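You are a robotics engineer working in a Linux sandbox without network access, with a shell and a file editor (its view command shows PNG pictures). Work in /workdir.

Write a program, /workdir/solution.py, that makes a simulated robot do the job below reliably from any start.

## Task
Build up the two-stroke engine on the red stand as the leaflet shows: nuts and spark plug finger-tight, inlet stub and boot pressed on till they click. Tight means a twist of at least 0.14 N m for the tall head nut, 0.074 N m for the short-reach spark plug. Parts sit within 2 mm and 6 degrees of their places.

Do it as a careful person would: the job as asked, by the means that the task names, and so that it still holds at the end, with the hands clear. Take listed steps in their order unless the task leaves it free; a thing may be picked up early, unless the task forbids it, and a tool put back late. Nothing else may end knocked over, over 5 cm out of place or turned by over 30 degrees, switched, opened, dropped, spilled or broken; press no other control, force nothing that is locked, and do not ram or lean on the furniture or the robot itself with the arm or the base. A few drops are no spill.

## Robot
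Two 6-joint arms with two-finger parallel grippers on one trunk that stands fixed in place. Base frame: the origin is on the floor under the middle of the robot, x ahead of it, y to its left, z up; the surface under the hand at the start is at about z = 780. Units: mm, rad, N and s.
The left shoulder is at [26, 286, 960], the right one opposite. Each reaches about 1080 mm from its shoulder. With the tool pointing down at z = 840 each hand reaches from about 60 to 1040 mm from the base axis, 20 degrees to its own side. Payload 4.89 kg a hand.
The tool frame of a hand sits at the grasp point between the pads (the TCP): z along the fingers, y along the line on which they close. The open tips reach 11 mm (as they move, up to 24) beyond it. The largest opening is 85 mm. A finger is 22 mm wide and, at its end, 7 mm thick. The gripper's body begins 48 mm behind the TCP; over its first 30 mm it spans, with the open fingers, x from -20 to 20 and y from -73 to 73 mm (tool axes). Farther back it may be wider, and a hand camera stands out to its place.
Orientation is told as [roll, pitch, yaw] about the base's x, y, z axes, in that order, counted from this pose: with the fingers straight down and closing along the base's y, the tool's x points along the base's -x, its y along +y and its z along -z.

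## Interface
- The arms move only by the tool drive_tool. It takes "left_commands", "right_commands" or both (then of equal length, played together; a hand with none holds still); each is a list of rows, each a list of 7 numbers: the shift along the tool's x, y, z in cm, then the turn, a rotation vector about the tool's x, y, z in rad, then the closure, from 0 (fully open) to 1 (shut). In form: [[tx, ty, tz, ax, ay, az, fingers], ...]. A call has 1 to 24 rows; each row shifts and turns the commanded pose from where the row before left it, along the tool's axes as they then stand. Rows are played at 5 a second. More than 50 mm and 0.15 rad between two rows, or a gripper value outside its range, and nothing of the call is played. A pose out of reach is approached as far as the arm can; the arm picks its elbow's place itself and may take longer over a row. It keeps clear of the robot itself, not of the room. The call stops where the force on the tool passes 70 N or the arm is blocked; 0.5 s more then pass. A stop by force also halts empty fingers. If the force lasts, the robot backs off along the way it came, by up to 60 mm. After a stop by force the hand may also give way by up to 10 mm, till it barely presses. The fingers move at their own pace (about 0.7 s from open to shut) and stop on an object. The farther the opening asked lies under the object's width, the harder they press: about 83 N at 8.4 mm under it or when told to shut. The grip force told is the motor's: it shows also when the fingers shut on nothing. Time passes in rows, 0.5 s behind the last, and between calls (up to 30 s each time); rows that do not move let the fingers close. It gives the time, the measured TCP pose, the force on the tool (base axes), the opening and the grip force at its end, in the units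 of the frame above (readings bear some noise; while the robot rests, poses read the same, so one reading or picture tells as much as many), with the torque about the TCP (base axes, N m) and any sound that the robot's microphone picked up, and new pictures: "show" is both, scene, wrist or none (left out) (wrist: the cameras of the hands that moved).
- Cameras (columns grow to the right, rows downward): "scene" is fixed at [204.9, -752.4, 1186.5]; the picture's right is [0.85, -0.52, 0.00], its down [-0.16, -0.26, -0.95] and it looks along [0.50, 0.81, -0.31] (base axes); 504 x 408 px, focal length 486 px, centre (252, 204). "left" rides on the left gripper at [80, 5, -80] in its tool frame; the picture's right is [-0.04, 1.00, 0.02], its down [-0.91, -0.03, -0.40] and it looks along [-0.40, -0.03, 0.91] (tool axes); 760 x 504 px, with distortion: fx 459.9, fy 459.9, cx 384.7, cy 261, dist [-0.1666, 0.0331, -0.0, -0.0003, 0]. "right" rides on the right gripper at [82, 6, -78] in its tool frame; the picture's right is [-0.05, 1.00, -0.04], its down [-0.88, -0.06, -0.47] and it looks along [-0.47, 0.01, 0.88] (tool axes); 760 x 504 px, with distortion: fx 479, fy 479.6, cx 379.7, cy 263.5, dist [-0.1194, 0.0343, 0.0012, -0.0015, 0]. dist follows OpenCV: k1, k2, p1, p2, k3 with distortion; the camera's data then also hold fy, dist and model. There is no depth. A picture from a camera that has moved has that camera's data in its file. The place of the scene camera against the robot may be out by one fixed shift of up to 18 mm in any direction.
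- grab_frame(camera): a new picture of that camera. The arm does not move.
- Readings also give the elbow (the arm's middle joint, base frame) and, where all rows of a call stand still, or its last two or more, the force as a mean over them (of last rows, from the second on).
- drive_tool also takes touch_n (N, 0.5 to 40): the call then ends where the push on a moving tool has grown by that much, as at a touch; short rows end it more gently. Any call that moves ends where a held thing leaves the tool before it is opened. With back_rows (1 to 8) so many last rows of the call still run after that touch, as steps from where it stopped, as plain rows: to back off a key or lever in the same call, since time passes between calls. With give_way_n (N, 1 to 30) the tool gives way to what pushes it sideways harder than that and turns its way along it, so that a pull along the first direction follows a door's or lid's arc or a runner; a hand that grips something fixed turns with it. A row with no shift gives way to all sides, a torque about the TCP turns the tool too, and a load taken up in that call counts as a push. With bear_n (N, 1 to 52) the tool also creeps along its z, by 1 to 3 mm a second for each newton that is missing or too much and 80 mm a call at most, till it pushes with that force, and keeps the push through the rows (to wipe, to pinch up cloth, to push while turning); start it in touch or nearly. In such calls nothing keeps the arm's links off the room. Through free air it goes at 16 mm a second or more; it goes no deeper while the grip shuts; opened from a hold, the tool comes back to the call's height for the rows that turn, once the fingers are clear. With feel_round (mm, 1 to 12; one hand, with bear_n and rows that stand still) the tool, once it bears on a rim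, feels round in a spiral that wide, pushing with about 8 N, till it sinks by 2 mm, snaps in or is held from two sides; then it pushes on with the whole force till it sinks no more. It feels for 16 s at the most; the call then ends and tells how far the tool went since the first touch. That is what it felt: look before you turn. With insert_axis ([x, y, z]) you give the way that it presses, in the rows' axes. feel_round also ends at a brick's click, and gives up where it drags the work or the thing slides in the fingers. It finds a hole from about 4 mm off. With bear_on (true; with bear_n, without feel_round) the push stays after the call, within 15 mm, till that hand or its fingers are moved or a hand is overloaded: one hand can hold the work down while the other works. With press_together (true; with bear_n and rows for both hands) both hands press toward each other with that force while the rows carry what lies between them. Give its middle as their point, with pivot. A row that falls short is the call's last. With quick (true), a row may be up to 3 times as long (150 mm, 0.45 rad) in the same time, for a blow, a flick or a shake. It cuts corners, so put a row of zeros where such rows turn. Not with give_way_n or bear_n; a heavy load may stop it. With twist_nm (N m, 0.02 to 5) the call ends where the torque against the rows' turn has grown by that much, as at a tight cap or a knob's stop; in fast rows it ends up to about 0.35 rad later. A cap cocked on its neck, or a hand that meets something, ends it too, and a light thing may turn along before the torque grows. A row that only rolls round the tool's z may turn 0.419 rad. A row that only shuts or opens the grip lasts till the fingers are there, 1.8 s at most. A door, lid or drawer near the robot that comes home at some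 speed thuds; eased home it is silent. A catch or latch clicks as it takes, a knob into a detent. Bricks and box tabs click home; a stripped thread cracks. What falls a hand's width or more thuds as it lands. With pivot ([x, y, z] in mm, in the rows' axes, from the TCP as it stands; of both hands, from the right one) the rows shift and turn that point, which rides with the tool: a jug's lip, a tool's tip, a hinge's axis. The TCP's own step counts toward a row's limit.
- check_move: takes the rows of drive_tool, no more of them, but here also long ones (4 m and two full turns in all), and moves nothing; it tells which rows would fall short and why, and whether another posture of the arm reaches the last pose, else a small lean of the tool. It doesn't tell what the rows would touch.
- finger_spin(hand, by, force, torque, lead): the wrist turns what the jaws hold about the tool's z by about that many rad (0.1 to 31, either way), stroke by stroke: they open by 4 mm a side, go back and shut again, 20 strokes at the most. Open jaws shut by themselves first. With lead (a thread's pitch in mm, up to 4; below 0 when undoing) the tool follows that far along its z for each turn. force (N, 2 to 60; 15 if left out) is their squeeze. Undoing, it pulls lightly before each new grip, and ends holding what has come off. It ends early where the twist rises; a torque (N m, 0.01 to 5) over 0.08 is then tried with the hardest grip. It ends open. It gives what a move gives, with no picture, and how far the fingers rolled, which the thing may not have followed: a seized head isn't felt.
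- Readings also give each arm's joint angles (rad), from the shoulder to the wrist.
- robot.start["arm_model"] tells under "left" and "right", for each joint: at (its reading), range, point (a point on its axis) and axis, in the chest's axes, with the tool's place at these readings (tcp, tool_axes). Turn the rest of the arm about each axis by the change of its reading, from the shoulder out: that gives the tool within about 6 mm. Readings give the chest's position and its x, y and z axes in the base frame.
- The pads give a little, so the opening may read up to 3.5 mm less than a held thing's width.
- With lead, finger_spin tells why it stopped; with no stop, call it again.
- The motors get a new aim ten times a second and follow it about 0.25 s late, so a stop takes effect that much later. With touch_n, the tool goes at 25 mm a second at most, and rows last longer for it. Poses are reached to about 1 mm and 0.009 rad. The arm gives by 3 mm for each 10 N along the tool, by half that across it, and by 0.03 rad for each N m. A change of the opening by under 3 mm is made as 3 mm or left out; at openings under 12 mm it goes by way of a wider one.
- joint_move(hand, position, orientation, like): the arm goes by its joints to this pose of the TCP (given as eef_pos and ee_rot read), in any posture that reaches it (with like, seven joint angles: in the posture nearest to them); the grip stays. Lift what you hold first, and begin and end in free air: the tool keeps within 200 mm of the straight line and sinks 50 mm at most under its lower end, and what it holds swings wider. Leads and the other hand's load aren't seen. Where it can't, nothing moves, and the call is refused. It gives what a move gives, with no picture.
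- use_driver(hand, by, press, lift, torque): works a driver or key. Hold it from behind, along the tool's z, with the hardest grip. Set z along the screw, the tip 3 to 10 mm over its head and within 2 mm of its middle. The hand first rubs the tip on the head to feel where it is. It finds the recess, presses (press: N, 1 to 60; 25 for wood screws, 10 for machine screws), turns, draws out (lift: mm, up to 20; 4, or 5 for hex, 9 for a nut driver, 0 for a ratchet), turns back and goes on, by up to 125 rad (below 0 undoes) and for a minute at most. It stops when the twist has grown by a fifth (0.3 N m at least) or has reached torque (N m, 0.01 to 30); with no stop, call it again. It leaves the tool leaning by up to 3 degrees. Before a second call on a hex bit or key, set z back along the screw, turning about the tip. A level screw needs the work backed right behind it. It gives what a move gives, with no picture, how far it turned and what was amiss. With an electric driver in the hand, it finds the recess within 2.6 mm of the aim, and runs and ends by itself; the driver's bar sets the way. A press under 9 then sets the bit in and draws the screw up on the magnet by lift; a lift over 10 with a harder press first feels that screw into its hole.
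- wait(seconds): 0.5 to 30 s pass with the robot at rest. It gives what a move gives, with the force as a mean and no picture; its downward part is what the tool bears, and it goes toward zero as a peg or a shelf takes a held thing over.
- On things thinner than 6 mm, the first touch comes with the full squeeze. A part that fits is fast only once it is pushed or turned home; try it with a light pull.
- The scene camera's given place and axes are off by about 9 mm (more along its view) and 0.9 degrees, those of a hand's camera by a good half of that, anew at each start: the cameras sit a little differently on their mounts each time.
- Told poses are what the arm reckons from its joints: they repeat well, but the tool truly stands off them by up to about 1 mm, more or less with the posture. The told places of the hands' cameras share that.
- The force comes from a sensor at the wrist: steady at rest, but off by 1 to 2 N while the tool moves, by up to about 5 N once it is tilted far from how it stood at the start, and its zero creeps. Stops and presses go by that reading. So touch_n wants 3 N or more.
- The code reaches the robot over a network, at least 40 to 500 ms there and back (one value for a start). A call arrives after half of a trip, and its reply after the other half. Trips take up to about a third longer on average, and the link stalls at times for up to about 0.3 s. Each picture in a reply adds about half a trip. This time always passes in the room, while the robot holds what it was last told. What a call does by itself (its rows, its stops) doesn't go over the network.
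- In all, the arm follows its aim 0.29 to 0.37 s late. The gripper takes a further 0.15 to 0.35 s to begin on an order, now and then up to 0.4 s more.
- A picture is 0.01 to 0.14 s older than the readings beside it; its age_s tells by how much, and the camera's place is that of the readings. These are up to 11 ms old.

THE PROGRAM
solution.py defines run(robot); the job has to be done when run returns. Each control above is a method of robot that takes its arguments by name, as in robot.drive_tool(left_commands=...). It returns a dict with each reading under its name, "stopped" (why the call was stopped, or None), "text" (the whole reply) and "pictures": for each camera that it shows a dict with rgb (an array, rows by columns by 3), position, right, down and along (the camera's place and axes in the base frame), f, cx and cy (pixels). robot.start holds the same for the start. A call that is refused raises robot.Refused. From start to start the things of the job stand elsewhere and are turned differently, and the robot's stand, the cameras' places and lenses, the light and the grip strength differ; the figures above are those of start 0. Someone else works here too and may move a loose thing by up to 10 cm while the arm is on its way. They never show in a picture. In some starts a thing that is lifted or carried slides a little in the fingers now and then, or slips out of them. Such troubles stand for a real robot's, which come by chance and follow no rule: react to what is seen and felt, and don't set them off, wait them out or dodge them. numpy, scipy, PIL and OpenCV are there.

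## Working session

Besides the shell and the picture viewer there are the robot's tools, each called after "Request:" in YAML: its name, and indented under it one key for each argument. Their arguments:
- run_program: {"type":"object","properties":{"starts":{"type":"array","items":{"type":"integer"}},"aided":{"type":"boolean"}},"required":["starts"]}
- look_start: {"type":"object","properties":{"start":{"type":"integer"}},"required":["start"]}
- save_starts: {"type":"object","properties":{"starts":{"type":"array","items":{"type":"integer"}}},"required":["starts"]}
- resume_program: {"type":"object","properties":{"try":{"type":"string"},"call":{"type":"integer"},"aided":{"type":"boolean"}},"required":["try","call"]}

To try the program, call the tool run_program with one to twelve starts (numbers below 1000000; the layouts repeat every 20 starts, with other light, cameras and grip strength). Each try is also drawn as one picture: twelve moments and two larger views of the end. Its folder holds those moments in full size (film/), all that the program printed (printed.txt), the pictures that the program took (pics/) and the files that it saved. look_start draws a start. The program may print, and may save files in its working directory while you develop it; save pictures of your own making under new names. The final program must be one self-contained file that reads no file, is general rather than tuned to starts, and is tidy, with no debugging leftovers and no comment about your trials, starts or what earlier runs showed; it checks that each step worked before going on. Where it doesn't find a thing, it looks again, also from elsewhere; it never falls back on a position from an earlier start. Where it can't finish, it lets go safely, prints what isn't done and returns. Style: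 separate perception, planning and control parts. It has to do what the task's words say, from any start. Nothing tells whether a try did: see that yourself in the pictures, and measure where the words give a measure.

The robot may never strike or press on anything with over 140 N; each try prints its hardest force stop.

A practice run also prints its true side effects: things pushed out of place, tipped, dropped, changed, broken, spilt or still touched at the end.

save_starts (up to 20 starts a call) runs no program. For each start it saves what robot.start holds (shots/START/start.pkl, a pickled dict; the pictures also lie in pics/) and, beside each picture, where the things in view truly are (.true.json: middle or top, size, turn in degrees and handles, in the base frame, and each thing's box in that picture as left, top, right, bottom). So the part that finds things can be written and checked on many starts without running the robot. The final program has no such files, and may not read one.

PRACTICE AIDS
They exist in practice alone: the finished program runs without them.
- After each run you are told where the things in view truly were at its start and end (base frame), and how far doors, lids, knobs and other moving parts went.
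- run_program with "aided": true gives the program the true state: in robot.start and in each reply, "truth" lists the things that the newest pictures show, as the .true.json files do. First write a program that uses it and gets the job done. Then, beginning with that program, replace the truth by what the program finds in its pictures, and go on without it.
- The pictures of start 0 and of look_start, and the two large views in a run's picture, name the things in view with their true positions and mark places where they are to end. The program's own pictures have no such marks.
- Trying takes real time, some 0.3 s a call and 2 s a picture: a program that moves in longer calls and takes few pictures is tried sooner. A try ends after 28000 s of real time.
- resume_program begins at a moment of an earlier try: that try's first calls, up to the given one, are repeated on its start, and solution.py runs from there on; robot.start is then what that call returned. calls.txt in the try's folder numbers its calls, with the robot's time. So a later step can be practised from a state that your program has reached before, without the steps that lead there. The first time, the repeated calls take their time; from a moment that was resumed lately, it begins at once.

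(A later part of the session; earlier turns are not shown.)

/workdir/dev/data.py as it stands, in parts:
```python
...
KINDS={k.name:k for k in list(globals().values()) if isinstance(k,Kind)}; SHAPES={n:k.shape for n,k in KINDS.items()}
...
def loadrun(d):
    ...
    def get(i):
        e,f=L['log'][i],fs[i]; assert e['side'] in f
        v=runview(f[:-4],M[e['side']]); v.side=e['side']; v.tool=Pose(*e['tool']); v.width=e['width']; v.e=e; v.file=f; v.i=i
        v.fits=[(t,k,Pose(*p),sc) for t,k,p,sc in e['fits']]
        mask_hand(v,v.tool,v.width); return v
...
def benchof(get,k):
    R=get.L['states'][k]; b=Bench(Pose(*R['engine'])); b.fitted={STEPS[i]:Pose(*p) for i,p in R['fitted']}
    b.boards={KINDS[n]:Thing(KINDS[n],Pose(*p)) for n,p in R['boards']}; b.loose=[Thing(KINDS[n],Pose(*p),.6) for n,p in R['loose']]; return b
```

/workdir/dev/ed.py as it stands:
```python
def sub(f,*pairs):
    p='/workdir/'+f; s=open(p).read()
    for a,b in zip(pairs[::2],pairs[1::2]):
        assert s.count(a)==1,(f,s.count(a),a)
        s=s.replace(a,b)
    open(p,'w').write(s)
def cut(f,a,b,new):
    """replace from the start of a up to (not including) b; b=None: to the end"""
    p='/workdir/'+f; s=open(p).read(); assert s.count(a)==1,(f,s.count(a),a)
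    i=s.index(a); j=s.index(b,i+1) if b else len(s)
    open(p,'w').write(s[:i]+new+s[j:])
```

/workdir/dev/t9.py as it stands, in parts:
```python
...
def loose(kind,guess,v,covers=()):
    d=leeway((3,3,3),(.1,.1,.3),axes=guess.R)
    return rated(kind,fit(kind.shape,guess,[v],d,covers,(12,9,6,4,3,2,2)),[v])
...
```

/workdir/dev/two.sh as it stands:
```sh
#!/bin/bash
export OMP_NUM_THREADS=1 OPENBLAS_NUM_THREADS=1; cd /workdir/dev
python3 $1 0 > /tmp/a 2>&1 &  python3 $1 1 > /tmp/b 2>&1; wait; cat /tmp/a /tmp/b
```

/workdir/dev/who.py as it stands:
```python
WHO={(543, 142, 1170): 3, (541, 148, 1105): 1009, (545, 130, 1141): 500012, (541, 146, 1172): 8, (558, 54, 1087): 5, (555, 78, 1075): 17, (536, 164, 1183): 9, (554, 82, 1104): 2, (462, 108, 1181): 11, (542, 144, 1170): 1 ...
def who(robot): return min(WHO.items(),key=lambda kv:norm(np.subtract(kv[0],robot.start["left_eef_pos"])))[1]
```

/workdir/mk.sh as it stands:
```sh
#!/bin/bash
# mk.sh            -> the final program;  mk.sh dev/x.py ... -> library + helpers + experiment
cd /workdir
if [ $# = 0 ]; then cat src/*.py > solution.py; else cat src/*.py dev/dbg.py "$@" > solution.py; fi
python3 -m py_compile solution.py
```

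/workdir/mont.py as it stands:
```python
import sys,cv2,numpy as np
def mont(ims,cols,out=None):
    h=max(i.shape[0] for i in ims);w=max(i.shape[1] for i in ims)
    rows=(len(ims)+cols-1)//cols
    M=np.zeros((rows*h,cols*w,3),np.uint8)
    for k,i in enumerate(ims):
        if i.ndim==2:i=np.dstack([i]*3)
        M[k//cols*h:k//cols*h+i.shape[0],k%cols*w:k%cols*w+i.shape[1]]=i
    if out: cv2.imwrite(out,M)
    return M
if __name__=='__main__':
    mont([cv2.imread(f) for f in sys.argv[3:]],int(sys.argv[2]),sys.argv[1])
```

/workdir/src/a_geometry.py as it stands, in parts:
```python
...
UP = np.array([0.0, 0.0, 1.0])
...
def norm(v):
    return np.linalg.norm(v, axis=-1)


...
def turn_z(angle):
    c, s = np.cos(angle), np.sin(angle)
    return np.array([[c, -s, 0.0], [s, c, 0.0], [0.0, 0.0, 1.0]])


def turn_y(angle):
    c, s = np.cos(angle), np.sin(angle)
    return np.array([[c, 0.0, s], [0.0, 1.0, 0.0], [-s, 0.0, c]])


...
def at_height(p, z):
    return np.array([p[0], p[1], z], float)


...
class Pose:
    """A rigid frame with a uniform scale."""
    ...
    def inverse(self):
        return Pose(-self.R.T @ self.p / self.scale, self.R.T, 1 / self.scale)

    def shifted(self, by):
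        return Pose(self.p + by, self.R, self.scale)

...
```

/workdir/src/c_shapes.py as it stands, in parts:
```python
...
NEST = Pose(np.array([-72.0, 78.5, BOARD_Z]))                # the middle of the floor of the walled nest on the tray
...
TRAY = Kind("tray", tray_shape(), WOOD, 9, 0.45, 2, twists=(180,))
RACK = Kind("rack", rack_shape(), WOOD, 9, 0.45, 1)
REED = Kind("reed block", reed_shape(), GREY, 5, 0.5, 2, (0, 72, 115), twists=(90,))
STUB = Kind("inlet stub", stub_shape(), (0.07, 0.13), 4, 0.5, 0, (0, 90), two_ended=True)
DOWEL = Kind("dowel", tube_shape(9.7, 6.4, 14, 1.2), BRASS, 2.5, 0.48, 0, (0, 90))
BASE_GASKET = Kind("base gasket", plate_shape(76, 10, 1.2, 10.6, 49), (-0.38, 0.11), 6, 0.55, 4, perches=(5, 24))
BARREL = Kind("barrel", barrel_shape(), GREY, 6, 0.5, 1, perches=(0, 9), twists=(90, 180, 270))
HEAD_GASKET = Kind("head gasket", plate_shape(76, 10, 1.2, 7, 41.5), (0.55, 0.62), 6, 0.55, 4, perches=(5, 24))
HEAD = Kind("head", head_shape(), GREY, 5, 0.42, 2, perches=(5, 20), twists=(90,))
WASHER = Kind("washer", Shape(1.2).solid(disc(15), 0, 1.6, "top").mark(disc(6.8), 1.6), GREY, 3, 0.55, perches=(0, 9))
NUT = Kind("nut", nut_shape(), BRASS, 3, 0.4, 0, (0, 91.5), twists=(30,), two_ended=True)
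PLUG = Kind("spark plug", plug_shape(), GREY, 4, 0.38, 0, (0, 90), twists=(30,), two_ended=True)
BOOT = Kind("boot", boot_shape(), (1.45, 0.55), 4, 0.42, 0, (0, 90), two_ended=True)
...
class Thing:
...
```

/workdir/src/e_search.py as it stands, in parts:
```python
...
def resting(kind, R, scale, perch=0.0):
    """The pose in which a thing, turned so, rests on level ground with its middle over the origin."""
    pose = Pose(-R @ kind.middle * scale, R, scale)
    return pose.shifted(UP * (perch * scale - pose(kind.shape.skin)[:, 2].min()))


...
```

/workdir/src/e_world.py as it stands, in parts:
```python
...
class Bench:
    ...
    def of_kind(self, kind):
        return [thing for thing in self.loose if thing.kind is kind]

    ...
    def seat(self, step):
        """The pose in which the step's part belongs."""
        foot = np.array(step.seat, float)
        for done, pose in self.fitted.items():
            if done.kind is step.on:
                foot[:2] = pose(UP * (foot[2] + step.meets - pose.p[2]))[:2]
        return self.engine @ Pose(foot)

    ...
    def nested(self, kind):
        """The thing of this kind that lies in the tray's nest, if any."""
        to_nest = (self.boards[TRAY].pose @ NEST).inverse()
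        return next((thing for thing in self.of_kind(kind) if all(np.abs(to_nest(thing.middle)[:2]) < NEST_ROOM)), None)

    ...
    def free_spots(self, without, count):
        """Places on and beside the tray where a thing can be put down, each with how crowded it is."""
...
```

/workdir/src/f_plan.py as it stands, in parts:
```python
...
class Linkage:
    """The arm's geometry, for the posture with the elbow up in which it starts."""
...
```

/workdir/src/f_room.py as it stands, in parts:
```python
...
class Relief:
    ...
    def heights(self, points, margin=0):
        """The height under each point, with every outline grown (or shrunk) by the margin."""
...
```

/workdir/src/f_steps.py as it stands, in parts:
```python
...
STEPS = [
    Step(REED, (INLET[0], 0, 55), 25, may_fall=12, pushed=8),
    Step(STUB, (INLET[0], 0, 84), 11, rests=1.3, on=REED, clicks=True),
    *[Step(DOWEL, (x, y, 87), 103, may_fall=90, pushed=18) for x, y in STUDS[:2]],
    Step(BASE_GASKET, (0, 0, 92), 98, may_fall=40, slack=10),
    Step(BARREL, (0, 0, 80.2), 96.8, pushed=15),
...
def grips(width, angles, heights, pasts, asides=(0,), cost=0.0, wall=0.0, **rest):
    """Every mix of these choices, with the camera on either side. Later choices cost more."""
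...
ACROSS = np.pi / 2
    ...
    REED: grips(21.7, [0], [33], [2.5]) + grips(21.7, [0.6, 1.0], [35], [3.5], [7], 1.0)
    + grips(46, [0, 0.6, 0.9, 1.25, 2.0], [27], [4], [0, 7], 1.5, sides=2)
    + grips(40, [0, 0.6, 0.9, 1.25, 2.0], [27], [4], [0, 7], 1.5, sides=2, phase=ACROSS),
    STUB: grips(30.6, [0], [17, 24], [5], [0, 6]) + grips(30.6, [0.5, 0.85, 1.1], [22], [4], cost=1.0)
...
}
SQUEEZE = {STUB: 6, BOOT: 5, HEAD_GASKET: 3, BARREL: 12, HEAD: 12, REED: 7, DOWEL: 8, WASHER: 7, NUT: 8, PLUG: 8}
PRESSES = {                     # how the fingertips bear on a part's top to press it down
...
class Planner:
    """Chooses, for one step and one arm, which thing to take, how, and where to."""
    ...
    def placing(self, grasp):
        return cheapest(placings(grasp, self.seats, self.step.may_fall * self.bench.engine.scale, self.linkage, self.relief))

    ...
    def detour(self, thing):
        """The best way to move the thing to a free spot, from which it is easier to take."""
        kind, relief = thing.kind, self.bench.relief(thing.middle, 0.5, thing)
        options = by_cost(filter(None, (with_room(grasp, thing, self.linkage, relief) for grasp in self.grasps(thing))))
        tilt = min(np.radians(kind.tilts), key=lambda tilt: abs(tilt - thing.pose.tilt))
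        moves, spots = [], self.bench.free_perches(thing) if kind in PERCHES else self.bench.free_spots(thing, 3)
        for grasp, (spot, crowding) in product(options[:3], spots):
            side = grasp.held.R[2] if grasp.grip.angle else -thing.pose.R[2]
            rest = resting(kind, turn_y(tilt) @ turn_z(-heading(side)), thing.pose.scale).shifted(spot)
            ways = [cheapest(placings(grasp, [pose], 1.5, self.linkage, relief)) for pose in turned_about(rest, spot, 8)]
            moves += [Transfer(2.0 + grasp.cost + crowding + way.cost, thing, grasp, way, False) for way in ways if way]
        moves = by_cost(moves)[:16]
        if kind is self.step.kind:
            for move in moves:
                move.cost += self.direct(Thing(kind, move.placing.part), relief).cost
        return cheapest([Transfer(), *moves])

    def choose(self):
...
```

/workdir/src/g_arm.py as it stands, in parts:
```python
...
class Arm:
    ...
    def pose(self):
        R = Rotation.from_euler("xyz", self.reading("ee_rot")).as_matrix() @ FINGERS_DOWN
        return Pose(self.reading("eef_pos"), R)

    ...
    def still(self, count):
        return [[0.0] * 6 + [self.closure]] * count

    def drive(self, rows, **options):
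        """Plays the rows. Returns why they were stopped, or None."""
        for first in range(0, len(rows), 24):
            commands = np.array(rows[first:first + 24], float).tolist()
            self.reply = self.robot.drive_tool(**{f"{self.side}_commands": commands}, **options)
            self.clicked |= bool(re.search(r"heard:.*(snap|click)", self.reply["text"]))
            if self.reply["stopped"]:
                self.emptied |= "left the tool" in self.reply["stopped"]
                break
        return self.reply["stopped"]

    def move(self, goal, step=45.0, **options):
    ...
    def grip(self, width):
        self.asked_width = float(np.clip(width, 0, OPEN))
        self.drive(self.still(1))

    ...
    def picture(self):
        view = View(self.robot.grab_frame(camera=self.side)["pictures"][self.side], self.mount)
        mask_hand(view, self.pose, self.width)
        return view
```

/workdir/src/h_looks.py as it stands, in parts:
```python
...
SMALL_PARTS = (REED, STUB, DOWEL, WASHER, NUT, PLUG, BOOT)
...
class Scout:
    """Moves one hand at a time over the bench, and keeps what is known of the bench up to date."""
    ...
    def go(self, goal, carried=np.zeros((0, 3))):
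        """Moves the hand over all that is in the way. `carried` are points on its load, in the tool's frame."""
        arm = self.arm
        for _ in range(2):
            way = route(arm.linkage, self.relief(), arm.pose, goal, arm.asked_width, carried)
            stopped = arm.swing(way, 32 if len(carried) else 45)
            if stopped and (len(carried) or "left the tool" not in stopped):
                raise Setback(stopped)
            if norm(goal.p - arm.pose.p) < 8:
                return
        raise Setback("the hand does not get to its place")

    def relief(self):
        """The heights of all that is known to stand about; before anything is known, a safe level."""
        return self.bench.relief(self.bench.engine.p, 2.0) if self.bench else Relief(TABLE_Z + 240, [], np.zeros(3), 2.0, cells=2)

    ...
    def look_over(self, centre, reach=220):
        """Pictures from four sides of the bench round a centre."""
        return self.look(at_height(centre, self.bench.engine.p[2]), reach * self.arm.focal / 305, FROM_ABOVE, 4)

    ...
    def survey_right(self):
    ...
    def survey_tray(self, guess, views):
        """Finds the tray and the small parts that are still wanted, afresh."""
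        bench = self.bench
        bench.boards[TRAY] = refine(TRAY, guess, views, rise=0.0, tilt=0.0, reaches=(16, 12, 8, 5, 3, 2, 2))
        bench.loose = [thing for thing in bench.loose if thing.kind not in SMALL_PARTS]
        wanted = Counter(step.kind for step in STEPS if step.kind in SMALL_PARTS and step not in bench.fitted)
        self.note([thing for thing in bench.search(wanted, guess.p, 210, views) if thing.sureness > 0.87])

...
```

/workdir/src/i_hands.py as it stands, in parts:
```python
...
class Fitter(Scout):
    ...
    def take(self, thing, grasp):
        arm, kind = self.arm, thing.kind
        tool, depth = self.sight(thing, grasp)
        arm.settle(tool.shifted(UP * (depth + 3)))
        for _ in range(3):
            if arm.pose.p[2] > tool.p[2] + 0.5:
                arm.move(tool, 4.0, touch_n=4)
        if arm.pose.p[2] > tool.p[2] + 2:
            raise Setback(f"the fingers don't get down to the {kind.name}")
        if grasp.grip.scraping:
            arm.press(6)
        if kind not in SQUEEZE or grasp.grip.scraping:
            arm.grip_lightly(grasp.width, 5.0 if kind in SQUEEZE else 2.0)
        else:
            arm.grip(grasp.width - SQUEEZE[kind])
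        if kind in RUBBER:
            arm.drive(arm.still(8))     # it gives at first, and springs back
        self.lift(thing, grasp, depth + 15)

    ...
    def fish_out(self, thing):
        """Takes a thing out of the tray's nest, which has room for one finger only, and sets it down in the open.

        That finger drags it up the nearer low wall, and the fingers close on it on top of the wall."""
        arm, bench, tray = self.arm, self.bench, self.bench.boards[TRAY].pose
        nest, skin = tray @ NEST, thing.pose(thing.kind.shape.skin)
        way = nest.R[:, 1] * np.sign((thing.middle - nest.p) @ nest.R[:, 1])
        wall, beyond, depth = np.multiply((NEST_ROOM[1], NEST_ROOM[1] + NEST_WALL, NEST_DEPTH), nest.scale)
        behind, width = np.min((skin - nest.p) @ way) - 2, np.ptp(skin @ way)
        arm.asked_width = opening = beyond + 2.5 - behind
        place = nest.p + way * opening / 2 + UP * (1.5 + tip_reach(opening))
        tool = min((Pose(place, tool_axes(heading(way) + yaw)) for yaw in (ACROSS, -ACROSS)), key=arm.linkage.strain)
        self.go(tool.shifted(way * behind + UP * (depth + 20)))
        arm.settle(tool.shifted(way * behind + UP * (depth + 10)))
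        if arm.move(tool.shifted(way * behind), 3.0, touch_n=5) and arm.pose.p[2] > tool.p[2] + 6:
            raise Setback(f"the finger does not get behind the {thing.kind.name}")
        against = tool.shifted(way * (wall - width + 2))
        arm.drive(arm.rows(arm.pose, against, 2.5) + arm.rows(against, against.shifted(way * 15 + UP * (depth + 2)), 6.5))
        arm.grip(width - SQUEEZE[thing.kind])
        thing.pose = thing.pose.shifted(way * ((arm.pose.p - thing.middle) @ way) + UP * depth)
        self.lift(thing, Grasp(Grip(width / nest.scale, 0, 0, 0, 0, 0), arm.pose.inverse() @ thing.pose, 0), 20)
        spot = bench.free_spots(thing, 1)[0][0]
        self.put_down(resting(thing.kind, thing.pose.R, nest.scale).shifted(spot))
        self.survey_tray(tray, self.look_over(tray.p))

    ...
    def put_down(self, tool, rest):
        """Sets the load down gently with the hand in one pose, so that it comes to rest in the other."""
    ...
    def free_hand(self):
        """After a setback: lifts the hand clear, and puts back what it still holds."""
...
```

```bash
cd /workdir && cat > /tmp/e.py <<'EOF'
import sys; sys.path.insert(0,'/workdir/dev')
from ed import *
sub('src/f_steps.py','25, may_fall=12, pushed=8','25, may_fall=16, pushed=8','STUB: 6, BOOT','STUB: 4.5, BOOT')
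sub('src/g_arm.py','''            if self.reply["stopped"]:
                self.emptied |= "left the tool" in self.reply["stopped"]
                break
        return self.reply["stopped"]
''','''            stopped = self.reply["stopped"]
            if stopped and "left the tool" in stopped:
                self.reply = self.robot.wait(seconds=1.5)   # rubber that gives in the grip only seems to have left
                self.emptied |= self.squeeze < 6
            if stopped:
                return stopped
''')
sub('src/h_looks.py','''if stopped and (len(carried) or "left the tool" not in stopped):''','''if stopped and (len(carried) and arm.emptied or "left the tool" not in stopped):''',
'''        for _ in range(2):
            way''','''        for _ in range(3):
            way''')
EOF
python3 /tmp/e.py; cat > dev/t23.py <<'EOF'
# planner on things in every stance at a free spot (mode s) or dropped at random between tray and engine (mode r)
from data import *
RUNS=['021_start%d'%s for s in (0,3,4,6,8,10)]+['023_start12','026_start117']
rng=np.random.default_rng(int(sys.argv[1])); mode=os.environ.get('M','s')
ST={0:[(72,90),(54,0),(115,0),(125,90),(180,0)],1:[(0,0),(90,0),(180,0)],3:[(0,0),(90,0)],11:[(0,0)],15:[(0,0),(91.5,0),(180,0)],16:[(90,0),(0,0)],17:[(0,0),(90,0),(180,0)],4:[(0,0)],6:[(0,0)]}
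def solve(b,st,lk):
    o=''
    for k in range(4):
        t=Planner(b,st,lk).choose()
        if not t.thing: return o+'X'
        if t.to_seat: return o+'%.0f'%t.cost
        t.thing.pose=t.placing.part; o+='n' if getattr(t,'pushed',0) else 'd'
    return o+'L'
for r in RUNS[int(sys.argv[1])::2]:
    G=loadrun(r)
    for k,ss in ST.items():
        st=STEPS[k]; o=[]; t0=time.time()
        for tilt,tw in (ss if mode=='s' else [ss[min(1,len(ss)-1)*(k not in (0,16))]]*3):
            b=benchof(G,0); lk=Linkage(G.L['states'][0]['model']['right' if st.kind in SMALL_PARTS else 'left'],np.array([0,0,960.]))
            for s in STEPS[:k+1]: old=b.of_kind(s.kind)[0]; b.loose.remove(old)
            for s in STEPS[:k]: b.fitted[s]=Pose(np.array(s.seat,float))
            rest=resting(st.kind,turn_z(rng.uniform(0,7))@turn_y(np.radians(tilt))@turn_z(np.radians(tw)),b.engine.scale); rel=b.relief(b.engine.p,1.)
            while 1:
                p=b.free_spots(old,1)[0][0] if mode=='s' and st.kind in SMALL_PARTS else old.middle+rng.uniform(.3,1.1)*(b.seat(st).p-old.middle)+rng.normal(0,45,3)
                h=rel.heights(rest.shifted(p)(st.kind.shape.skin))
                if np.ptp(h)<1 and h[0]<b.engine.p[2]+15 or mode=='s' and st.kind in SMALL_PARTS: break
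            b.loose.append(Thing(st.kind,rest.shifted(at_height(p,np.median(h)))))
            o.append('%d:'%tilt+solve(b,st,lk))
        print(r[9:],st.kind.name[:6],*o,'t%.0f'%(time.time()-t0),end=' | ')
    print()
EOF
time dev/two.sh t23.py
```

```text
0 reed b 72:5 54:1 115:X 125:X 180:X t6 | 0 inlet  0:0 90:2 180:d2 t4 | Traceback (most recent call last):
  File "/workdir/dev/t23.py", line 20, in <module>
    for s in STEPS[:k+1]: old=b.of_kind(s.kind)[0]; b.loose.remove(old)
                              ~~~~~~~~~~~~~~~~~^^^
IndexError: list index out of range
3 reed b 72:7 54:1 115:X 125:X 180:X t6 | 3 inlet  0:0 90:5 180:d2 t5 | 3 dowel 0:0 90:6 t3 | 3 washer 0:d1 t3 | 3 nut 0:0 91:1 180:d1 t4 | 3 spark  90:0 0:0 t1 | 3 boot 0:0 90:1 180:d0 t4 | 3 base g 0:d1 t1 | 3 head g 0:X t0 | 
6 reed b 72:5 54:1 115:X 125:X 180:X t6 | 6 inlet  0:0 90:2 180:d2 t3 | 6 dowel 0:1 90:4 t2 | 6 washer 0:d1 t3 | 6 nut 0:0 91:1 180:d1 t4 | 6 spark  90:0 0:0 t1 | 6 boot 0:0 90:0 180:d0 t4 | 6 base g 0:d1 t1 | 6 head g 0:d0 t1 | 
10 reed b 72:4 54:1 115:X 125:X 180:X t5 | 10 inlet  0:0 90:2 180:d2 t4 | 10 dowel 0:0 90:5 t3 | 10 washer 0:d1 t3 | 10 nut 0:0 91:1 180:d1 t4 | 10 spark  90:0 0:0 t1 | 10 boot 0:0 90:0 180:d0 t4 | 10 base g 0:d2 t1 | 10 head g 0:d0 t1 | 
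117 reed b 72:5 54:1 115:X 125:X 180:X t4 | 117 inlet  0:0 90:2 180:d2 t4 | 117 dowel 0:3 90:10 t3 | 117 washer 0:d1 t3 | 117 nut 0:0 91:1 180:d1 t3 | 117 spark  90:0 0:0 t1 | 117 boot 0:0 90:0 180:d0 t4 | 117 base g 0:d4 t1 | 117 head g 0:d2 t1 | 
real	1m40.987s
user	1m48.636s
sys	0m2.023s
```

```bash
cd /workdir/dev && cat > /tmp/q.py <<'EOF'
import sys; sys.path.insert(0,'/workdir/dev')
from data import *
for s in range(20):
    F=[Thing(KINDS[n],Pose(p,R,k),c) for n,p,R,k,c in pickle.load(open(f'cal/f{s}.pkl','rb'))]
    tray=F.pop().pose
    print(s,*['%s:%.0f/z%.0f'%(t.kind.name[:4],np.degrees(t.pose.tilt),tray.inverse()(t.middle)[2])+('%s'%t.pose.R[2,:2].round(1) if t.kind is REED else '') for t in F if t.pose.tilt>.2 and t.kind not in (NUT,PLUG,BOOT) or t.pose.tilt>1.9])
for d in sorted(glob.glob('../runs/02[136]_start*')):
    try: b=benchof(loadrun(d[8:]),0)
    except: continue
    tray=b.boards[TRAY].pose
    print(d[8:],*['%s:%.0f/z%.0f'%(t.kind.name[:4],np.degrees(t.pose.tilt),tray.inverse()(t.middle)[2])+('%s'%t.pose.R[2,:2].round(1) if t.kind is REED else '') for t in b.loose if t.pose.tilt>.2 and t.kind not in (NUT,PLUG,BOOT) or t.pose.tilt>1.9])
EOF
python3 /tmp/q.py | awk 'NF>1'
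```

```text
10 reed:72/z18[-1. -0.]
12 boot:109/z16
18 boot:114/z18
021_start10 reed:72/z18[-1.  0.]
026_start111 reed:72/z21[-0.  1.]
026_start118 boot:118/z18 dowe:90/z2
```

```bash
cd /workdir && cat > /tmp/e.py <<'EOF'
import sys; sys.path.insert(0,'/workdir/dev')
from ed import *
sub('src/c_shapes.py','(0, 72, 115)','(0, 54, 72, 180)')
sub('src/f_steps.py','grips(46, [0, 0.6, 0.9, 1.25, 2.0]','grips(46, [0, 0.6, 0.9, 1.25, 2.3]','grips(40, [0, 0.6, 0.9, 1.25, 2.0]','grips(40, [0, 0.6, 0.9, 1.25, 2.3]',
'''        tilt = min(np.radians(kind.tilts), key=lambda tilt: abs(tilt - thing.pose.tilt))''','''        tilt = min(np.radians(kind.tilts), key=lambda tilt: abs(tilt - min(thing.pose.tilt, ACROSS)))''')
sub('dev/t23.py','(0,3,4,6,8,10)','(1,3,4,6,8,10)','(115,0),(125,90),','')
EOF
python3 /tmp/e.py; time M=r dev/two.sh t23.py
```

```text
Traceback (most recent call last):
  File "/workdir/dev/t23.py", line 19, in <module>
    b=benchof(G,0); lk=Linkage(G.L['states'][0]['model']['right' if st.kind in SMALL_PARTS else 'left'],np.array([0,0,960.]))
  File "/workdir/dev/data.py", line 64, in benchof
    R=get.L['states'][k]; b=Bench(Pose(*R['engine'])); b.fitted={STEPS[i]:Pose(*p) for i,p in R['fitted']}
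      ~~~~~~~~~~~~~~~^^^
KeyError: 0
3 reed b 72:X 72:7 72:7 t3 | 3 inlet  90:5 90:2 90:2 t1 | 3 dowel 90:d6 90:6 90:6 t5 | 3 washer 0:X 0:d1 0:d1 t6 | 3 nut 91:1 91:1 91:1 t1 | 3 spark  90:4 90:d0 90:1 t3 | 3 boot 90:1 90:d0 90:d0 t5 | 3 base g 0:d1 0:d1 0:d1 t2 | 3 head g 0:d0 0:d0 0:d0 t3 | 
6 reed b 72:X 72:5 72:5 t3 | 6 inlet  90:d2 90:d2 90:6 t6 | 6 dowel 90:4 90:X 90:d4 t3 | 6 washer 0:d1 0:d1 0:d1 t8 | 6 nut 91:1 91:d1 91:1 t3 | 6 spark  90:6 90:1 90:d0 t9 | 6 boot 90:0 90:1 90:3 t1 | 6 base g 0:d1 0:d1 0:d1 t2 | 6 head g 0:d0 0:d0 0:d0 t3 | 
10 reed b 72:X 72:5 72:5 t2 | 10 inlet  90:5 90:2 90:2 t1 | 10 dowel 90:6 90:X 90:6 t4 | 10 washer 0:d1 0:d1 0:X t6 | 10 nut 91:d1 91:1 91:d1 t4 | 10 spark  90:d0 90:0 90:0 t2 | 10 boot 90:d0 90:1 90:4 t4 | 10 base g 0:d2 0:d2 0:d2 t3 | 10 head g 0:d0 0:d0 0:d0 t3 | 
117 reed b 72:5 72:5 72:6 t1 | 117 inlet  90:d2 90:2 90:2 t2 | 117 dowel 90:d9 90:10 90:d9 t6 | 117 washer 0:d1 0:d1 0:d1 t7 | 117 nut 91:1 91:2 91:3 t1 | 117 spark  90:2 90:d0 90:0 t4 | 117 boot 90:1 90:0 90:X t2 | 117 base g 0:X 0:d4 0:d4 t2 | 117 head g 0:d2 0:d2 0:d2 t3 | 
real	2m0.995s
user	1m59.436s
sys	0m2.024s
```

```bash
cd /workdir && cat > /tmp/e.py <<'EOF'
import sys; sys.path.insert(0,'/workdir/dev')
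from ed import *
sub('src/i_hands.py','''        arm.drive(arm.rows(arm.pose, against, 2.5) + arm.rows(against, against.shifted(way * 15 + UP * (depth + 2)), 6.5))
        arm.grip(width - SQUEEZE[thing.kind])
''','''        top = against.shifted(way * FISH[0] + UP * (depth + FISH[4]))
        rows = arm.rows(arm.pose, against, 2.5) + arm.rows(against, top, FISH[1])
        arm.asked_width = width - SQUEEZE[thing.kind]
        if FISH[3]:
            rows[-1][6] = arm.closure
        arm.drive(rows + arm.rows(top, top.shifted(way * FISH[2]), 3.01) + arm.still(3))
''','nest, skin = tray @ NEST, thing.pose(thing.kind.shape.skin)','nest, skin = tray @ NEST, thing.skin',
'''        self.put_down(resting(thing.kind, thing.pose.R, nest.scale).shifted(spot))
''','''        self.put_down(self.load.origin.shifted(spot - thing.pose.p), Pose(spot, thing.pose.R, nest.scale))
''')
EOF
python3 /tmp/e.py
cat > dev/x3.py <<'EOF'

# experiments: fish_out on layout 9, forced drops on the others
STOP_AT=12
def true(n): print('    TRUE',[(t['name'][:4],t['centre'],t['foot_top_z']) for t in STATE.get('truth') or [] if t['name'].startswith(n)])
DROP={}
_drv=Arm.drive
def drive(a,rows,**k):
    f=STATE['f']; st=STATE.get('step')
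    if f.load and not k and len(rows)>8 and DROP.get(st) and max(norm(np.array(rows)[:,:3]))>1.2:
        n=int(DROP.pop(st)*len(rows)); rows=[list(r) for r in rows[:n+3]]
        for r in rows[n:]: r[6]=max(0,1-(f.load.grasp.width+5)/85)
        _drv(a,rows); _drv(a,a.still(4)); print('  FORCED DROP',f.load.thing.kind.name,a.pose.p.round(),'engine',f.bench.engine.inverse()(a.pose.p).round()); a.emptied=True
        return 'the held thing left the tool'
    return _drv(a,rows,**k)
Arm.drive=drive
_co=carry_out
TN={REED:'reed',STUB:'rubb',DOWEL:'holl',BASE_GASKET:'gree',BARREL:'finn',HEAD_GASKET:'copp',HEAD:'cyli',WASHER:'head w',NUT:'tall'}
def carry_out(f,st):
    try: _co(f,st)
    except Unfinished as e:
        if 'dev stop' in str(e) or st.kind in (BARREL,HEAD): raise
        print('  GIVEN UP',e); true(TN[st.kind]); f.free_hand(); f.astray=None
_haunts=Scout.haunts; Scout.haunts=lambda s,k:_haunts(s,k)[:4]
_main=_run
def _run(robot):
    global FISH
    if min(norm(np.subtract(k,robot.start["left_eef_pos"])) for k in WHO)>2:
        rng=np.random.default_rng(int(sum(robot.start["left_eef_pos"])*10))
        for k,p in enumerate((.3,.3,.4,.4,.6,.2,.7,.3,.5,.5,.5,.5)):
            if rng.random()<p: DROP[k]=rng.uniform(.15,.9)
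        return _main(robot)
    s=who(robot); FISH={9:(10,6.5,9,0,1),29:(12,9,6,1,1),49:(8,12,6,0,1),1009:(16,7,9,1,2.5)}[s]
    print('start',s); f=Fitter(robot); f.survey_right(); b=f.bench
    for _ in range(3):
        t=b.nested(DOWEL); true('holl'); print(b.boards[TRAY].pose.p,b.boards[TRAY].pose.yaw,t and (b.boards[TRAY].pose@NEST).inverse()(t.middle),t and t.pose.tilt)
        if not t: break
        try: f.fish_out(t)
        except Setback as e: print(e); f.arm.picture(); f.free_hand(); f.survey_tray(b.boards[TRAY].pose,f.look_over(b.boards[TRAY].pose.p))
EOF
./mk.sh dev/who.py dev/x3.py
```

```text
(no output)
```

Request:
run_program:
  starts: [9,29,49,1009,120,122,123,124,125,126,131,135]
  aided: true

```text
start 9: the program ran to its end; ended at 185 s after 56 calls; force stops 0; side effects: none; picture: runs/027_start9/film.png
truly, at the start (base frame, mm): reed valve block middle [343.0, -225.0, 807.0], turned 154.0 degrees; green base gasket middle [350.0, 295.0, 803.0], turned -87.0 degrees; finned cylinder barrel middle [550.0, 289.0, 826.0], turned 22.0 degrees; copper head gasket middle [342.0, 425.0, 803.0], turned 113.0 degrees; cylinder head middle [485.0, 434.0, 810.0], turned -87.0 degrees; hollow dowel middle [538.0, -67.0, 794.0], turned -12.0 degrees; head washer middle [355.0, -51.0, 797.0], turned 97.0 degrees; hollow dowel middle [442.0, -107.0, 794.0], turned 149.0 degrees; head washer middle [355.0, -93.0, 797.0], turned 82.0 degrees; head washer middle [355.0, -137.0, 797.0], turned -95.0 degrees; rubber inlet stub middle [491.0, -140.0, 803.0], turned 94.0 degrees; tall head nut middle [414.0, -164.0, 794.0], turned 139.0 degrees; tall head nut middle [562.0, -170.0, 794.0], turned -48.0 degrees; tall head nut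 middle [497.0, -201.0, 794.0], turned -86.0 degrees; tall head nut middle [507.0, -258.0, 785.0], turned 100.0 degrees; short-reach spark plug middle [556.0, -245.0, 797.0], turned -23.0 degrees
truly, at the end (base frame, mm): reed valve block middle [356.0, -213.0, 807.0], turned 150.0 degrees; green base gasket middle [350.0, 295.0, 803.0], turned -87.0 degrees; finned cylinder barrel middle [550.0, 289.0, 826.0], turned 22.0 degrees; copper head gasket middle [342.0, 425.0, 803.0], turned 113.0 degrees; cylinder head middle [485.0, 434.0, 810.0], turned -87.0 degrees; hollow dowel middle [553.0, -65.0, 792.0], turned -96.0 degrees; head washer middle [380.0, -39.0, 797.0], turned 93.0 degrees; hollow dowel middle [464.0, -102.0, 794.0], turned 145.0 degrees; head washer middle [377.0, -82.0, 797.0], turned 78.0 degrees; head washer middle [375.0, -125.0, 797.0], turned -99.0 degrees; head washer middle [372.0, -168.0, 797.0], turned -93.0 degrees; rubber inlet stub middle [510.0, -137.0, 803.0], turned 90.0 degrees; tall head nut middle [429.0, -159.0, 794.0], turned -141.0 degrees; tall head nut middle [576.0, -175.0, 794.0], turned -136.0 degrees; tall head nut middle [509.0, -200.0, 794.0], turned -174.0 degrees; tall head nut middle [507.0, -258.0, 785.0], turned 100.0 degrees
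o70 do80 wa88 wa87 wa87 sp60 wa86 re77 do74 in77 nu56 nu54 nu54 nu51
    TRUE [('holl', [538.0, -67.0, 794.0], [787.0, 801.0]), ('holl', [442.0, -107.0, 794.0], [787.0, 801.0])]
[ 452.31 -131.65  778.43] -1.5631747925743082 [5.73 9.3  7.  ] 7.256069913268453e-06
      98 to5 d[ -1.2  -0.2 -28.8] F[-0.1 -0.3  1.2] Tz0.02 w21.6/0  
the fingers missed the dowel
  search bo68 sp61 in79 wa86 wa85 wa84 re76 wa83 do71 nu57 nu55 nu54 nu53 do42
    TRUE [('holl', [549.0, -66.0, 792.0], [786.0, 798.0]), ('holl', [452.0, -105.0, 794.0], [787.0, 801.0])]
[ 462.06 -129.02  778.43] -1.596916314168611 [10.04  9.03  4.85] 1.5707952075503002
      161 to5 d[ -0.1  -0.3 -30.6] F[-0.6 -0.1  0.6] Tz0.03 w22.4/0  
the fingers missed the dowel
  search bo67 sp60 in78 wa85 wa84 wa84 re76 wa83 do71 nu58 nu55 nu54 nu53 do37
    TRUE [('holl', [553.0, -65.0, 792.0], [786.0, 798.0]), ('holl', [464.0, -102.0, 794.0], [787.0, 801.0])]
[ 472.85 -126.38  778.43] -1.6344161478267403 None None
                                                                                                                                                                                                                                                                                                                                                                                                                                                                                                                                                                                                                                                                                                                                                                                                                                                                                                                                                                                                                                                                                                                                                                                                                                                                                                                                                                                                                                                                                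                                                                            
END real 483 step None

start 29: the program ran to its end; ended at 111 s after 42 calls; force stops 0; side effects: none; picture: runs/027_start29/film.png
truly, at the start (base frame, mm): reed valve block middle [343.0, -225.0, 807.0], turned 154.0 degrees; green base gasket middle [350.0, 295.0, 803.0], turned -87.0 degrees; finned cylinder barrel middle [550.0, 289.0, 826.0], turned 22.0 degrees; copper head gasket middle [342.0, 425.0, 803.0], turned 113.0 degrees; cylinder head middle [485.0, 434.0, 810.0], turned -87.0 degrees; hollow dowel middle [538.0, -67.0, 794.0], turned -12.0 degrees; hollow dowel middle [442.0, -107.0, 794.0], turned 149.0 degrees; head washer middle [355.0, -137.0, 797.0], turned -95.0 degrees; head washer middle [355.0, -180.0, 797.0], turned -89.0 degrees; rubber inlet stub middle [491.0, -140.0, 803.0], turned 94.0 degrees; tall head nut middle [421.0, -175.0, 794.0], turned 70.0 degrees; tall head nut middle [563.0, -154.0, 794.0], turned 145.0 degrees; tall head nut middle [493.0, -193.0, 794.0], turned 176.0 degrees; tall head nut middle [507.0, -258.0, 785.0], turned 100.0 degrees; short-reach spark plug middle [556.0, -245.0, 797.0], turned -23.0 degrees; spark plug boot middle [452.0, -214.0, 797.0], turned -15.0 degrees
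truly, at the end (base frame, mm): reed valve block middle [360.0, -236.0, 797.0], turned -178.0 degrees; green base gasket middle [350.0, 295.0, 803.0], turned -87.0 degrees; finned cylinder barrel middle [550.0, 289.0, 826.0], turned 22.0 degrees; copper head gasket middle [342.0, 425.0, 803.0], turned 113.0 degrees; cylinder head middle [485.0, 434.0, 810.0], turned -87.0 degrees; hollow dowel middle [560.0, -67.0, 792.0], turned -87.0 degrees; head washer middle [384.0, -52.0, 797.0], turned 101.0 degrees; hollow dowel middle [469.0, -110.0, 794.0], turned 150.0 degrees; head washer middle [385.0, -96.0, 797.0], turned 102.0 degrees; head washer middle [385.0, -138.0, 797.0], turned -97.0 degrees; head washer middle [384.0, -182.0, 797.0], turned -88.0 degrees; rubber inlet stub middle [519.0, -141.0, 803.0], turned 95.0 degrees; tall head nut middle [460.0, -180.0, 794.0], turned -17.0 degrees; tall head nut middle [588.0, -157.0, 794.0], turned -130.0 degrees; tall head nut middle [522.0, -191.0, 794.0], turned 92.0 degrees; tall head nut middle [507.0, -258.0, 785.0], turned 100.0 degrees
  cal 6 1495 0.18 [-1.94 -3.29 -1.35] [6.42 6.65 0.51]
  engine 0.75 [474.78 116.1  778.56] y-86.5 t0.0 s 0.9739
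  cal 11 2686 0.19 [-1.76 -3.45 -1.7 ] [6.23 5.65 1.85]
  engine 0.76 [474.89 116.07 778.29] y-86.7 t0.0 s 0.9750
  search sp64 bo71 do76 wa87 wa87 wa87 in79 wa87 re78 nu61 nu61 do70 nu58 nu57
    TRUE [('holl', [538.0, -67.0, 794.0], [787.0, 801.0]), ('holl', [442.0, -107.0, 794.0], [787.0, 801.0])]
[ 452.04 -132.26  778.29] -1.5650513893196465 [5.63 9.55 7.  ] 9.848799591557057e-06
      90 to5 d[ -1.1  -0.2 -29.3] F[ 0.3 -0.2 -0.1] Tz0.02 w21.6/0  
      94  d[22.6  0.2 20.4] F[ 0.   0.3 -0.4] Tz-0.01 w0.0/43 the held thing left the tool; the commanded pose is now the measured o 
the fingers missed the dowel
  search bo69 in80 sp60 nu63 wa85 wa84 wa84 wa83 nu60 nu60 nu58 do65 re46 do42
    TRUE [('holl', [560.0, -67.0, 792.0], [786.0, 798.0]), ('holl', [469.0, -110.0, 794.0], [787.0, 801.0])]
[ 450.49 -134.14  778.29] -1.5623366426241745 None None
                                                                                                                                                                                                                                                                                                                                                                                                                                                                                                                                                                                                                                                                                                                                                                                                                                                                                                                                                                                                                                                                                                                                                                                                                                                                                                                                                                                                                                                                                                                                                            
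END real 348 step None

start 49: the program ran to its end; ended at 121 s after 40 calls; force stops 0; side effects: none; picture: runs/027_start49/film.png
truly, at the start (base frame, mm): reed valve block middle [343.0, -225.0, 807.0], turned 154.0 degrees; green base gasket middle [350.0, 295.0, 803.0], turned -87.0 degrees; finned cylinder barrel middle [550.0, 289.0, 826.0], turned 22.0 degrees; copper head gasket middle [342.0, 425.0, 803.0], turned 113.0 degrees; cylinder head middle [485.0, 434.0, 810.0], turned -87.0 degrees; hollow dowel middle [538.0, -67.0, 794.0], turned -12.0 degrees; head washer middle [355.0, -51.0, 797.0], turned 97.0 degrees; hollow dowel middle [442.0, -107.0, 794.0], turned 149.0 degrees; head washer middle [355.0, -93.0, 797.0], turned 82.0 degrees; head washer middle [355.0, -137.0, 797.0], turned -95.0 degrees; head washer middle [355.0, -180.0, 797.0], turned -89.0 degrees; rubber inlet stub middle [491.0, -140.0, 803.0], turned 94.0 degrees; tall head nut middle [414.0, -164.0, 794.0], turned 139.0 degrees; tall head nut middle [562.0, -170.0, 794.0], turned -48.0 degrees; tall head nut middle [497.0, -201.0, 794.0], turned -86.0 degrees; tall head nut middle [507.0, -258.0, 785.0], turned 100.0 degrees
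truly, at the end (base frame, mm): reed valve block middle [371.0, -238.0, 796.0], turned 157.0 degrees; green base gasket middle [350.0, 295.0, 803.0], turned -87.0 degrees; finned cylinder barrel middle [550.0, 289.0, 826.0], turned 22.0 degrees; copper head gasket middle [342.0, 425.0, 803.0], turned 113.0 degrees; cylinder head middle [485.0, 434.0, 810.0], turned -87.0 degrees; hollow dowel middle [582.0, -60.0, 792.0], turned -123.0 degrees; head washer middle [401.0, -58.0, 797.0], turned 102.0 degrees; hollow dowel middle [485.0, -113.0, 794.0], turned 151.0 degrees; head washer middle [403.0, -100.0, 797.0], turned 88.0 degrees; head washer middle [405.0, -143.0, 797.0], turned -93.0 degrees; head washer middle [406.0, -186.0, 797.0], turned -85.0 degrees; rubber inlet stub middle [538.0, -142.0, 803.0], turned 96.0 degrees; tall head nut middle [457.0, -173.0, 794.0], turned -137.0 degrees; tall head nut middle [607.0, -172.0, 794.0], turned -128.0 degrees; tall head nut middle [542.0, -204.0, 794.0], turned -167.0 degrees; tall head nut middle [507.0, -258.0, 785.0], turned 100.0 degrees
start 49
  engine 0.75 [470.64 119.28 780.  ] y-86.5 t0.0 s 0.9896
  cal 6 1431 0.18 [-0.53  2.68  8.92] [ 3.64 -2.   -2.38]
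  engine 0.43 [475.13 116.54 779.03] y-86.4 t0.0 s 0.9773
  cal 11 2115 0.21 [-0.37  2.29  9.68] [ 4.03 -2.56 -1.82]
  engine 0.43 [475.13 116.54 778.51] y-86.5 t0.0 s 0.9764
  search bo69 wa84 wa82 wa81 wa81 do69 in71 sp49 re64 do57 nu46 nu40 nu38 nu35
    TRUE [('holl', [538.0, -67.0, 794.0], [787.0, 801.0]), ('holl', [442.0, -107.0, 794.0], [787.0, 801.0])]
[ 453.13 -132.05  778.51] -1.562812122639884 [5.42 9.14 7.  ] 4.633734050599367e-06
      97 to5 d[  0.2   0.3 -28.9] F[-0.2  0.4  0.5] Tz-0.01 w22.4/0  
the fingers missed the dowel
  search bo69 wa84 wa84 wa83 wa83 in72 nu46 do55 nu44 do51 sp33 nu31 nu29 re26
    TRUE [('holl', [582.0, -60.0, 792.0], [785.0, 799.0]), ('holl', [485.0, -113.0, 794.0], [787.0, 801.0])]
[ 457.92 -136.53  778.51] -1.530680123985772 None None
                                                                                                                                                                                                                                                                                                                                                                                                                                                                                                                                                                                                                                                                                                                                                                                                                                                                                                                                                                                                                                                                                                                                                                                                                                                                                                                                                                                                                                                                                                                                                            
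END real 383 step None

start 1009: the program ran to its end; ended at 120 s after 46 calls; force stops 0; side effects: none; picture: runs/027_start1009/film.png
truly, at the start (base frame, mm): reed valve block middle [343.0, -225.0, 807.0], turned 154.0 degrees; green base gasket middle [350.0, 295.0, 803.0], turned -87.0 degrees; finned cylinder barrel middle [550.0, 289.0, 826.0], turned 22.0 degrees; copper head gasket middle [342.0, 425.0, 803.0], turned 113.0 degrees; cylinder head middle [485.0, 434.0, 810.0], turned -87.0 degrees; hollow dowel middle [538.0, -67.0, 794.0], turned -12.0 degrees; hollow dowel middle [442.0, -107.0, 794.0], turned 149.0 degrees; rubber inlet stub middle [491.0, -140.0, 803.0], turned 94.0 degrees; tall head nut middle [414.0, -164.0, 794.0], turned 139.0 degrees; tall head nut middle [562.0, -170.0, 794.0], turned -48.0 degrees; tall head nut middle [497.0, -201.0, 794.0], turned -86.0 degrees; tall head nut middle [507.0, -258.0, 785.0], turned 100.0 degrees; short-reach spark plug middle [556.0, -245.0, 797.0], turned -23.0 degrees; spark plug boot middle [434.0, -218.0, 797.0], turned -8.0 degrees; stand-mounted crankcase middle [476.0, 103.0, 871.0], turned -87.0 degrees; long paper towel middle [732.0, -283.0, 780.0], its own corners [[635.0, -210.0, 779.0], [626.0, -310.0, 779.0], [827.0, -313.0, 781.0], [753.0, -219.0, 781.0]], 100% lying open
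truly, at the end (base frame, mm): reed valve block middle [369.0, -232.0, 797.0], turned 173.0 degrees; green base gasket middle [350.0, 295.0, 803.0], turned -87.0 degrees; finned cylinder barrel middle [550.0, 289.0, 826.0], turned 22.0 degrees; copper head gasket middle [342.0, 425.0, 803.0], turned 113.0 degrees; cylinder head middle [485.0, 434.0, 810.0], turned -87.0 degrees; hollow dowel middle [452.0, -299.0, 785.0], turned -11.0 degrees; head washer middle [402.0, -54.0, 797.0], turned 103.0 degrees; hollow dowel middle [483.0, -114.0, 794.0], turned 150.0 degrees; head washer middle [402.0, -97.0, 797.0], turned 89.0 degrees; head washer middle [404.0, -140.0, 797.0], turned -87.0 degrees; head washer middle [405.0, -184.0, 797.0], turned -76.0 degrees; rubber inlet stub middle [536.0, -143.0, 803.0], turned 95.0 degrees; tall head nut middle [456.0, -172.0, 794.0], turned -135.0 degrees; tall head nut middle [605.0, -173.0, 794.0], turned -130.0 degrees; tall head nut middle [540.0, -205.0, 794.0], turned -169.0 degrees; tall head nut middle [507.0, -258.0, 785.0], turned 100.0 degrees
y-86.7 t0.0 s 0.9753
  cal 6 1575 0.15 [ 4.32 -4.58 -1.7 ] [-0.63 -6.8  -4.55]
  engine 0.76 [474.68 116.06 777.61] y-86.6 t0.0 s 0.9767
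  cal 11 2861 0.18 [ 4.27 -4.43 -2.1 ] [-1.03 -6.71 -4.67]
  engine 0.76 [474.71 116.05 777.96] y-86.6 t0.0 s 0.9769
  search bo72 wa90 sp62 wa90 wa89 wa88 do76 do74 re76 in70 nu52 nu51 nu50 nu44
    TRUE [('holl', [538.0, -67.0, 794.0], [787.0, 801.0]), ('holl', [442.0, -107.0, 794.0], [787.0, 801.0])]
[ 452.32 -132.89  777.96] -1.5621392655119608 [5.5  9.69 7.  ] 1.2919994218350405e-05
      90 to5 d[ -1.1   0.5 -28.9] F[ 0.3 -0.5 -0.4] Tz0.00 w21.6/0  
    hand #11 0.62 [0.03 0.08 7.79] [-4.7  1.8  0. ] w9.6/71
      103 to4 d[ -0.3   0.3 -15.5] F[-0.1 -0.7  0.9] Tz0.02 w9.6/71 STOP 
  search wa91 bo69 do77 wa88 do74 in76 wa83 wa81 nu57 nu52 sp41 nu33 re40 nu20
    TRUE [('holl', [452.0, -299.0, 785.0], [778.0, 792.0]), ('holl', [483.0, -114.0, 794.0], [787.0, 801.0])]
[ 450.11 -136.21  777.96] -1.5541827105746282 None None
                                                                                                                                                                                                                                                                                                                                                                                                                                                                                                                                                                                                                                                                                                                                                                                                                                                                                                                                                                                                                                                                                                                                                                                                                                                                                                                                                                                                                                                                                                                                                            
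END real 355 step None

start 120: the program crashed; ended at 502 s after 218 calls; force stops 0; side effects: te gasket is still touched; picture: runs/027_start120/film.png
truly, at the start (base frame, mm): reed valve block middle [718.0, -296.0, 807.0], turned 49.0 degrees; green base gasket middle [505.0, 196.0, 805.0], turned -84.0 degrees; finned cylinder barrel middle [694.0, 203.0, 827.0], turned 115.0 degrees; copper head gasket middle [492.0, 323.0, 805.0], turned -73.0 degrees; cylinder head middle [610.0, 332.0, 812.0], turned -160.0 degrees; hollow dowel middle [523.0, -208.0, 795.0], turned -127.0 degrees; head washer middle [541.0, -138.0, 798.0], turned 108.0 degrees; hollow dowel middle [731.0, -113.0, 795.0], turned -176.0 degrees; head washer middle [544.0, -180.0, 798.0], turned 67.0 degrees; head washer middle [547.0, -222.0, 798.0], turned 98.0 degrees; head washer middle [550.0, -262.0, 798.0], turned 91.0 degrees; rubber inlet stub middle [614.0, -338.0, 795.0], turned 27.0 degrees; tall head nut middle [665.0, -314.0, 795.0], turned -85.0 degrees; tall head nut middle [603.0, -120.0, 795.0], turned -84.0 degrees; tall head nut middle [744.0, -240.0, 795.0], turned 144.0 degrees; tall head nut middle [675.0, -180.0, 795.0], turned 0.0 degrees
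truly, at the end (base frame, mm): reed valve block middle [643.0, -35.0, 851.0], turned 100.0 degrees; green base gasket middle [505.0, 196.0, 805.0], turned -84.0 degrees; finned cylinder barrel middle [694.0, 203.0, 827.0], turned 115.0 degrees; copper head gasket middle [492.0, 323.0, 805.0], turned -73.0 degrees; cylinder head middle [610.0, 332.0, 812.0], turned -160.0 degrees; head washer middle [541.0, -138.0, 798.0], turned 108.0 degrees; hollow dowel middle [662.0, 12.0, 870.0], turned 140.0 degrees; head washer middle [544.0, -180.0, 798.0], turned 67.0 degrees; head washer middle [547.0, -222.0, 798.0], turned 98.0 degrees; head washer middle [550.0, -262.0, 798.0], turned 91.0 degrees; rubber inlet stub middle [643.0, -35.0, 874.0], turned 151.0 degrees; tall head nut middle [668.0, -314.0, 794.0], turned -6.0 degrees; tall head nut middle [600.0, -121.0, 795.0], turned -165.0 degrees; tall head nut middle [742.0, -243.0, 795.0], turned -134.0 degrees; tall head nut middle [675.0, -184.0, 795.0], turned -83.0 degrees; short-reach spark plug middle [555.0, -322.0, 798.0], turned 47.0 degrees
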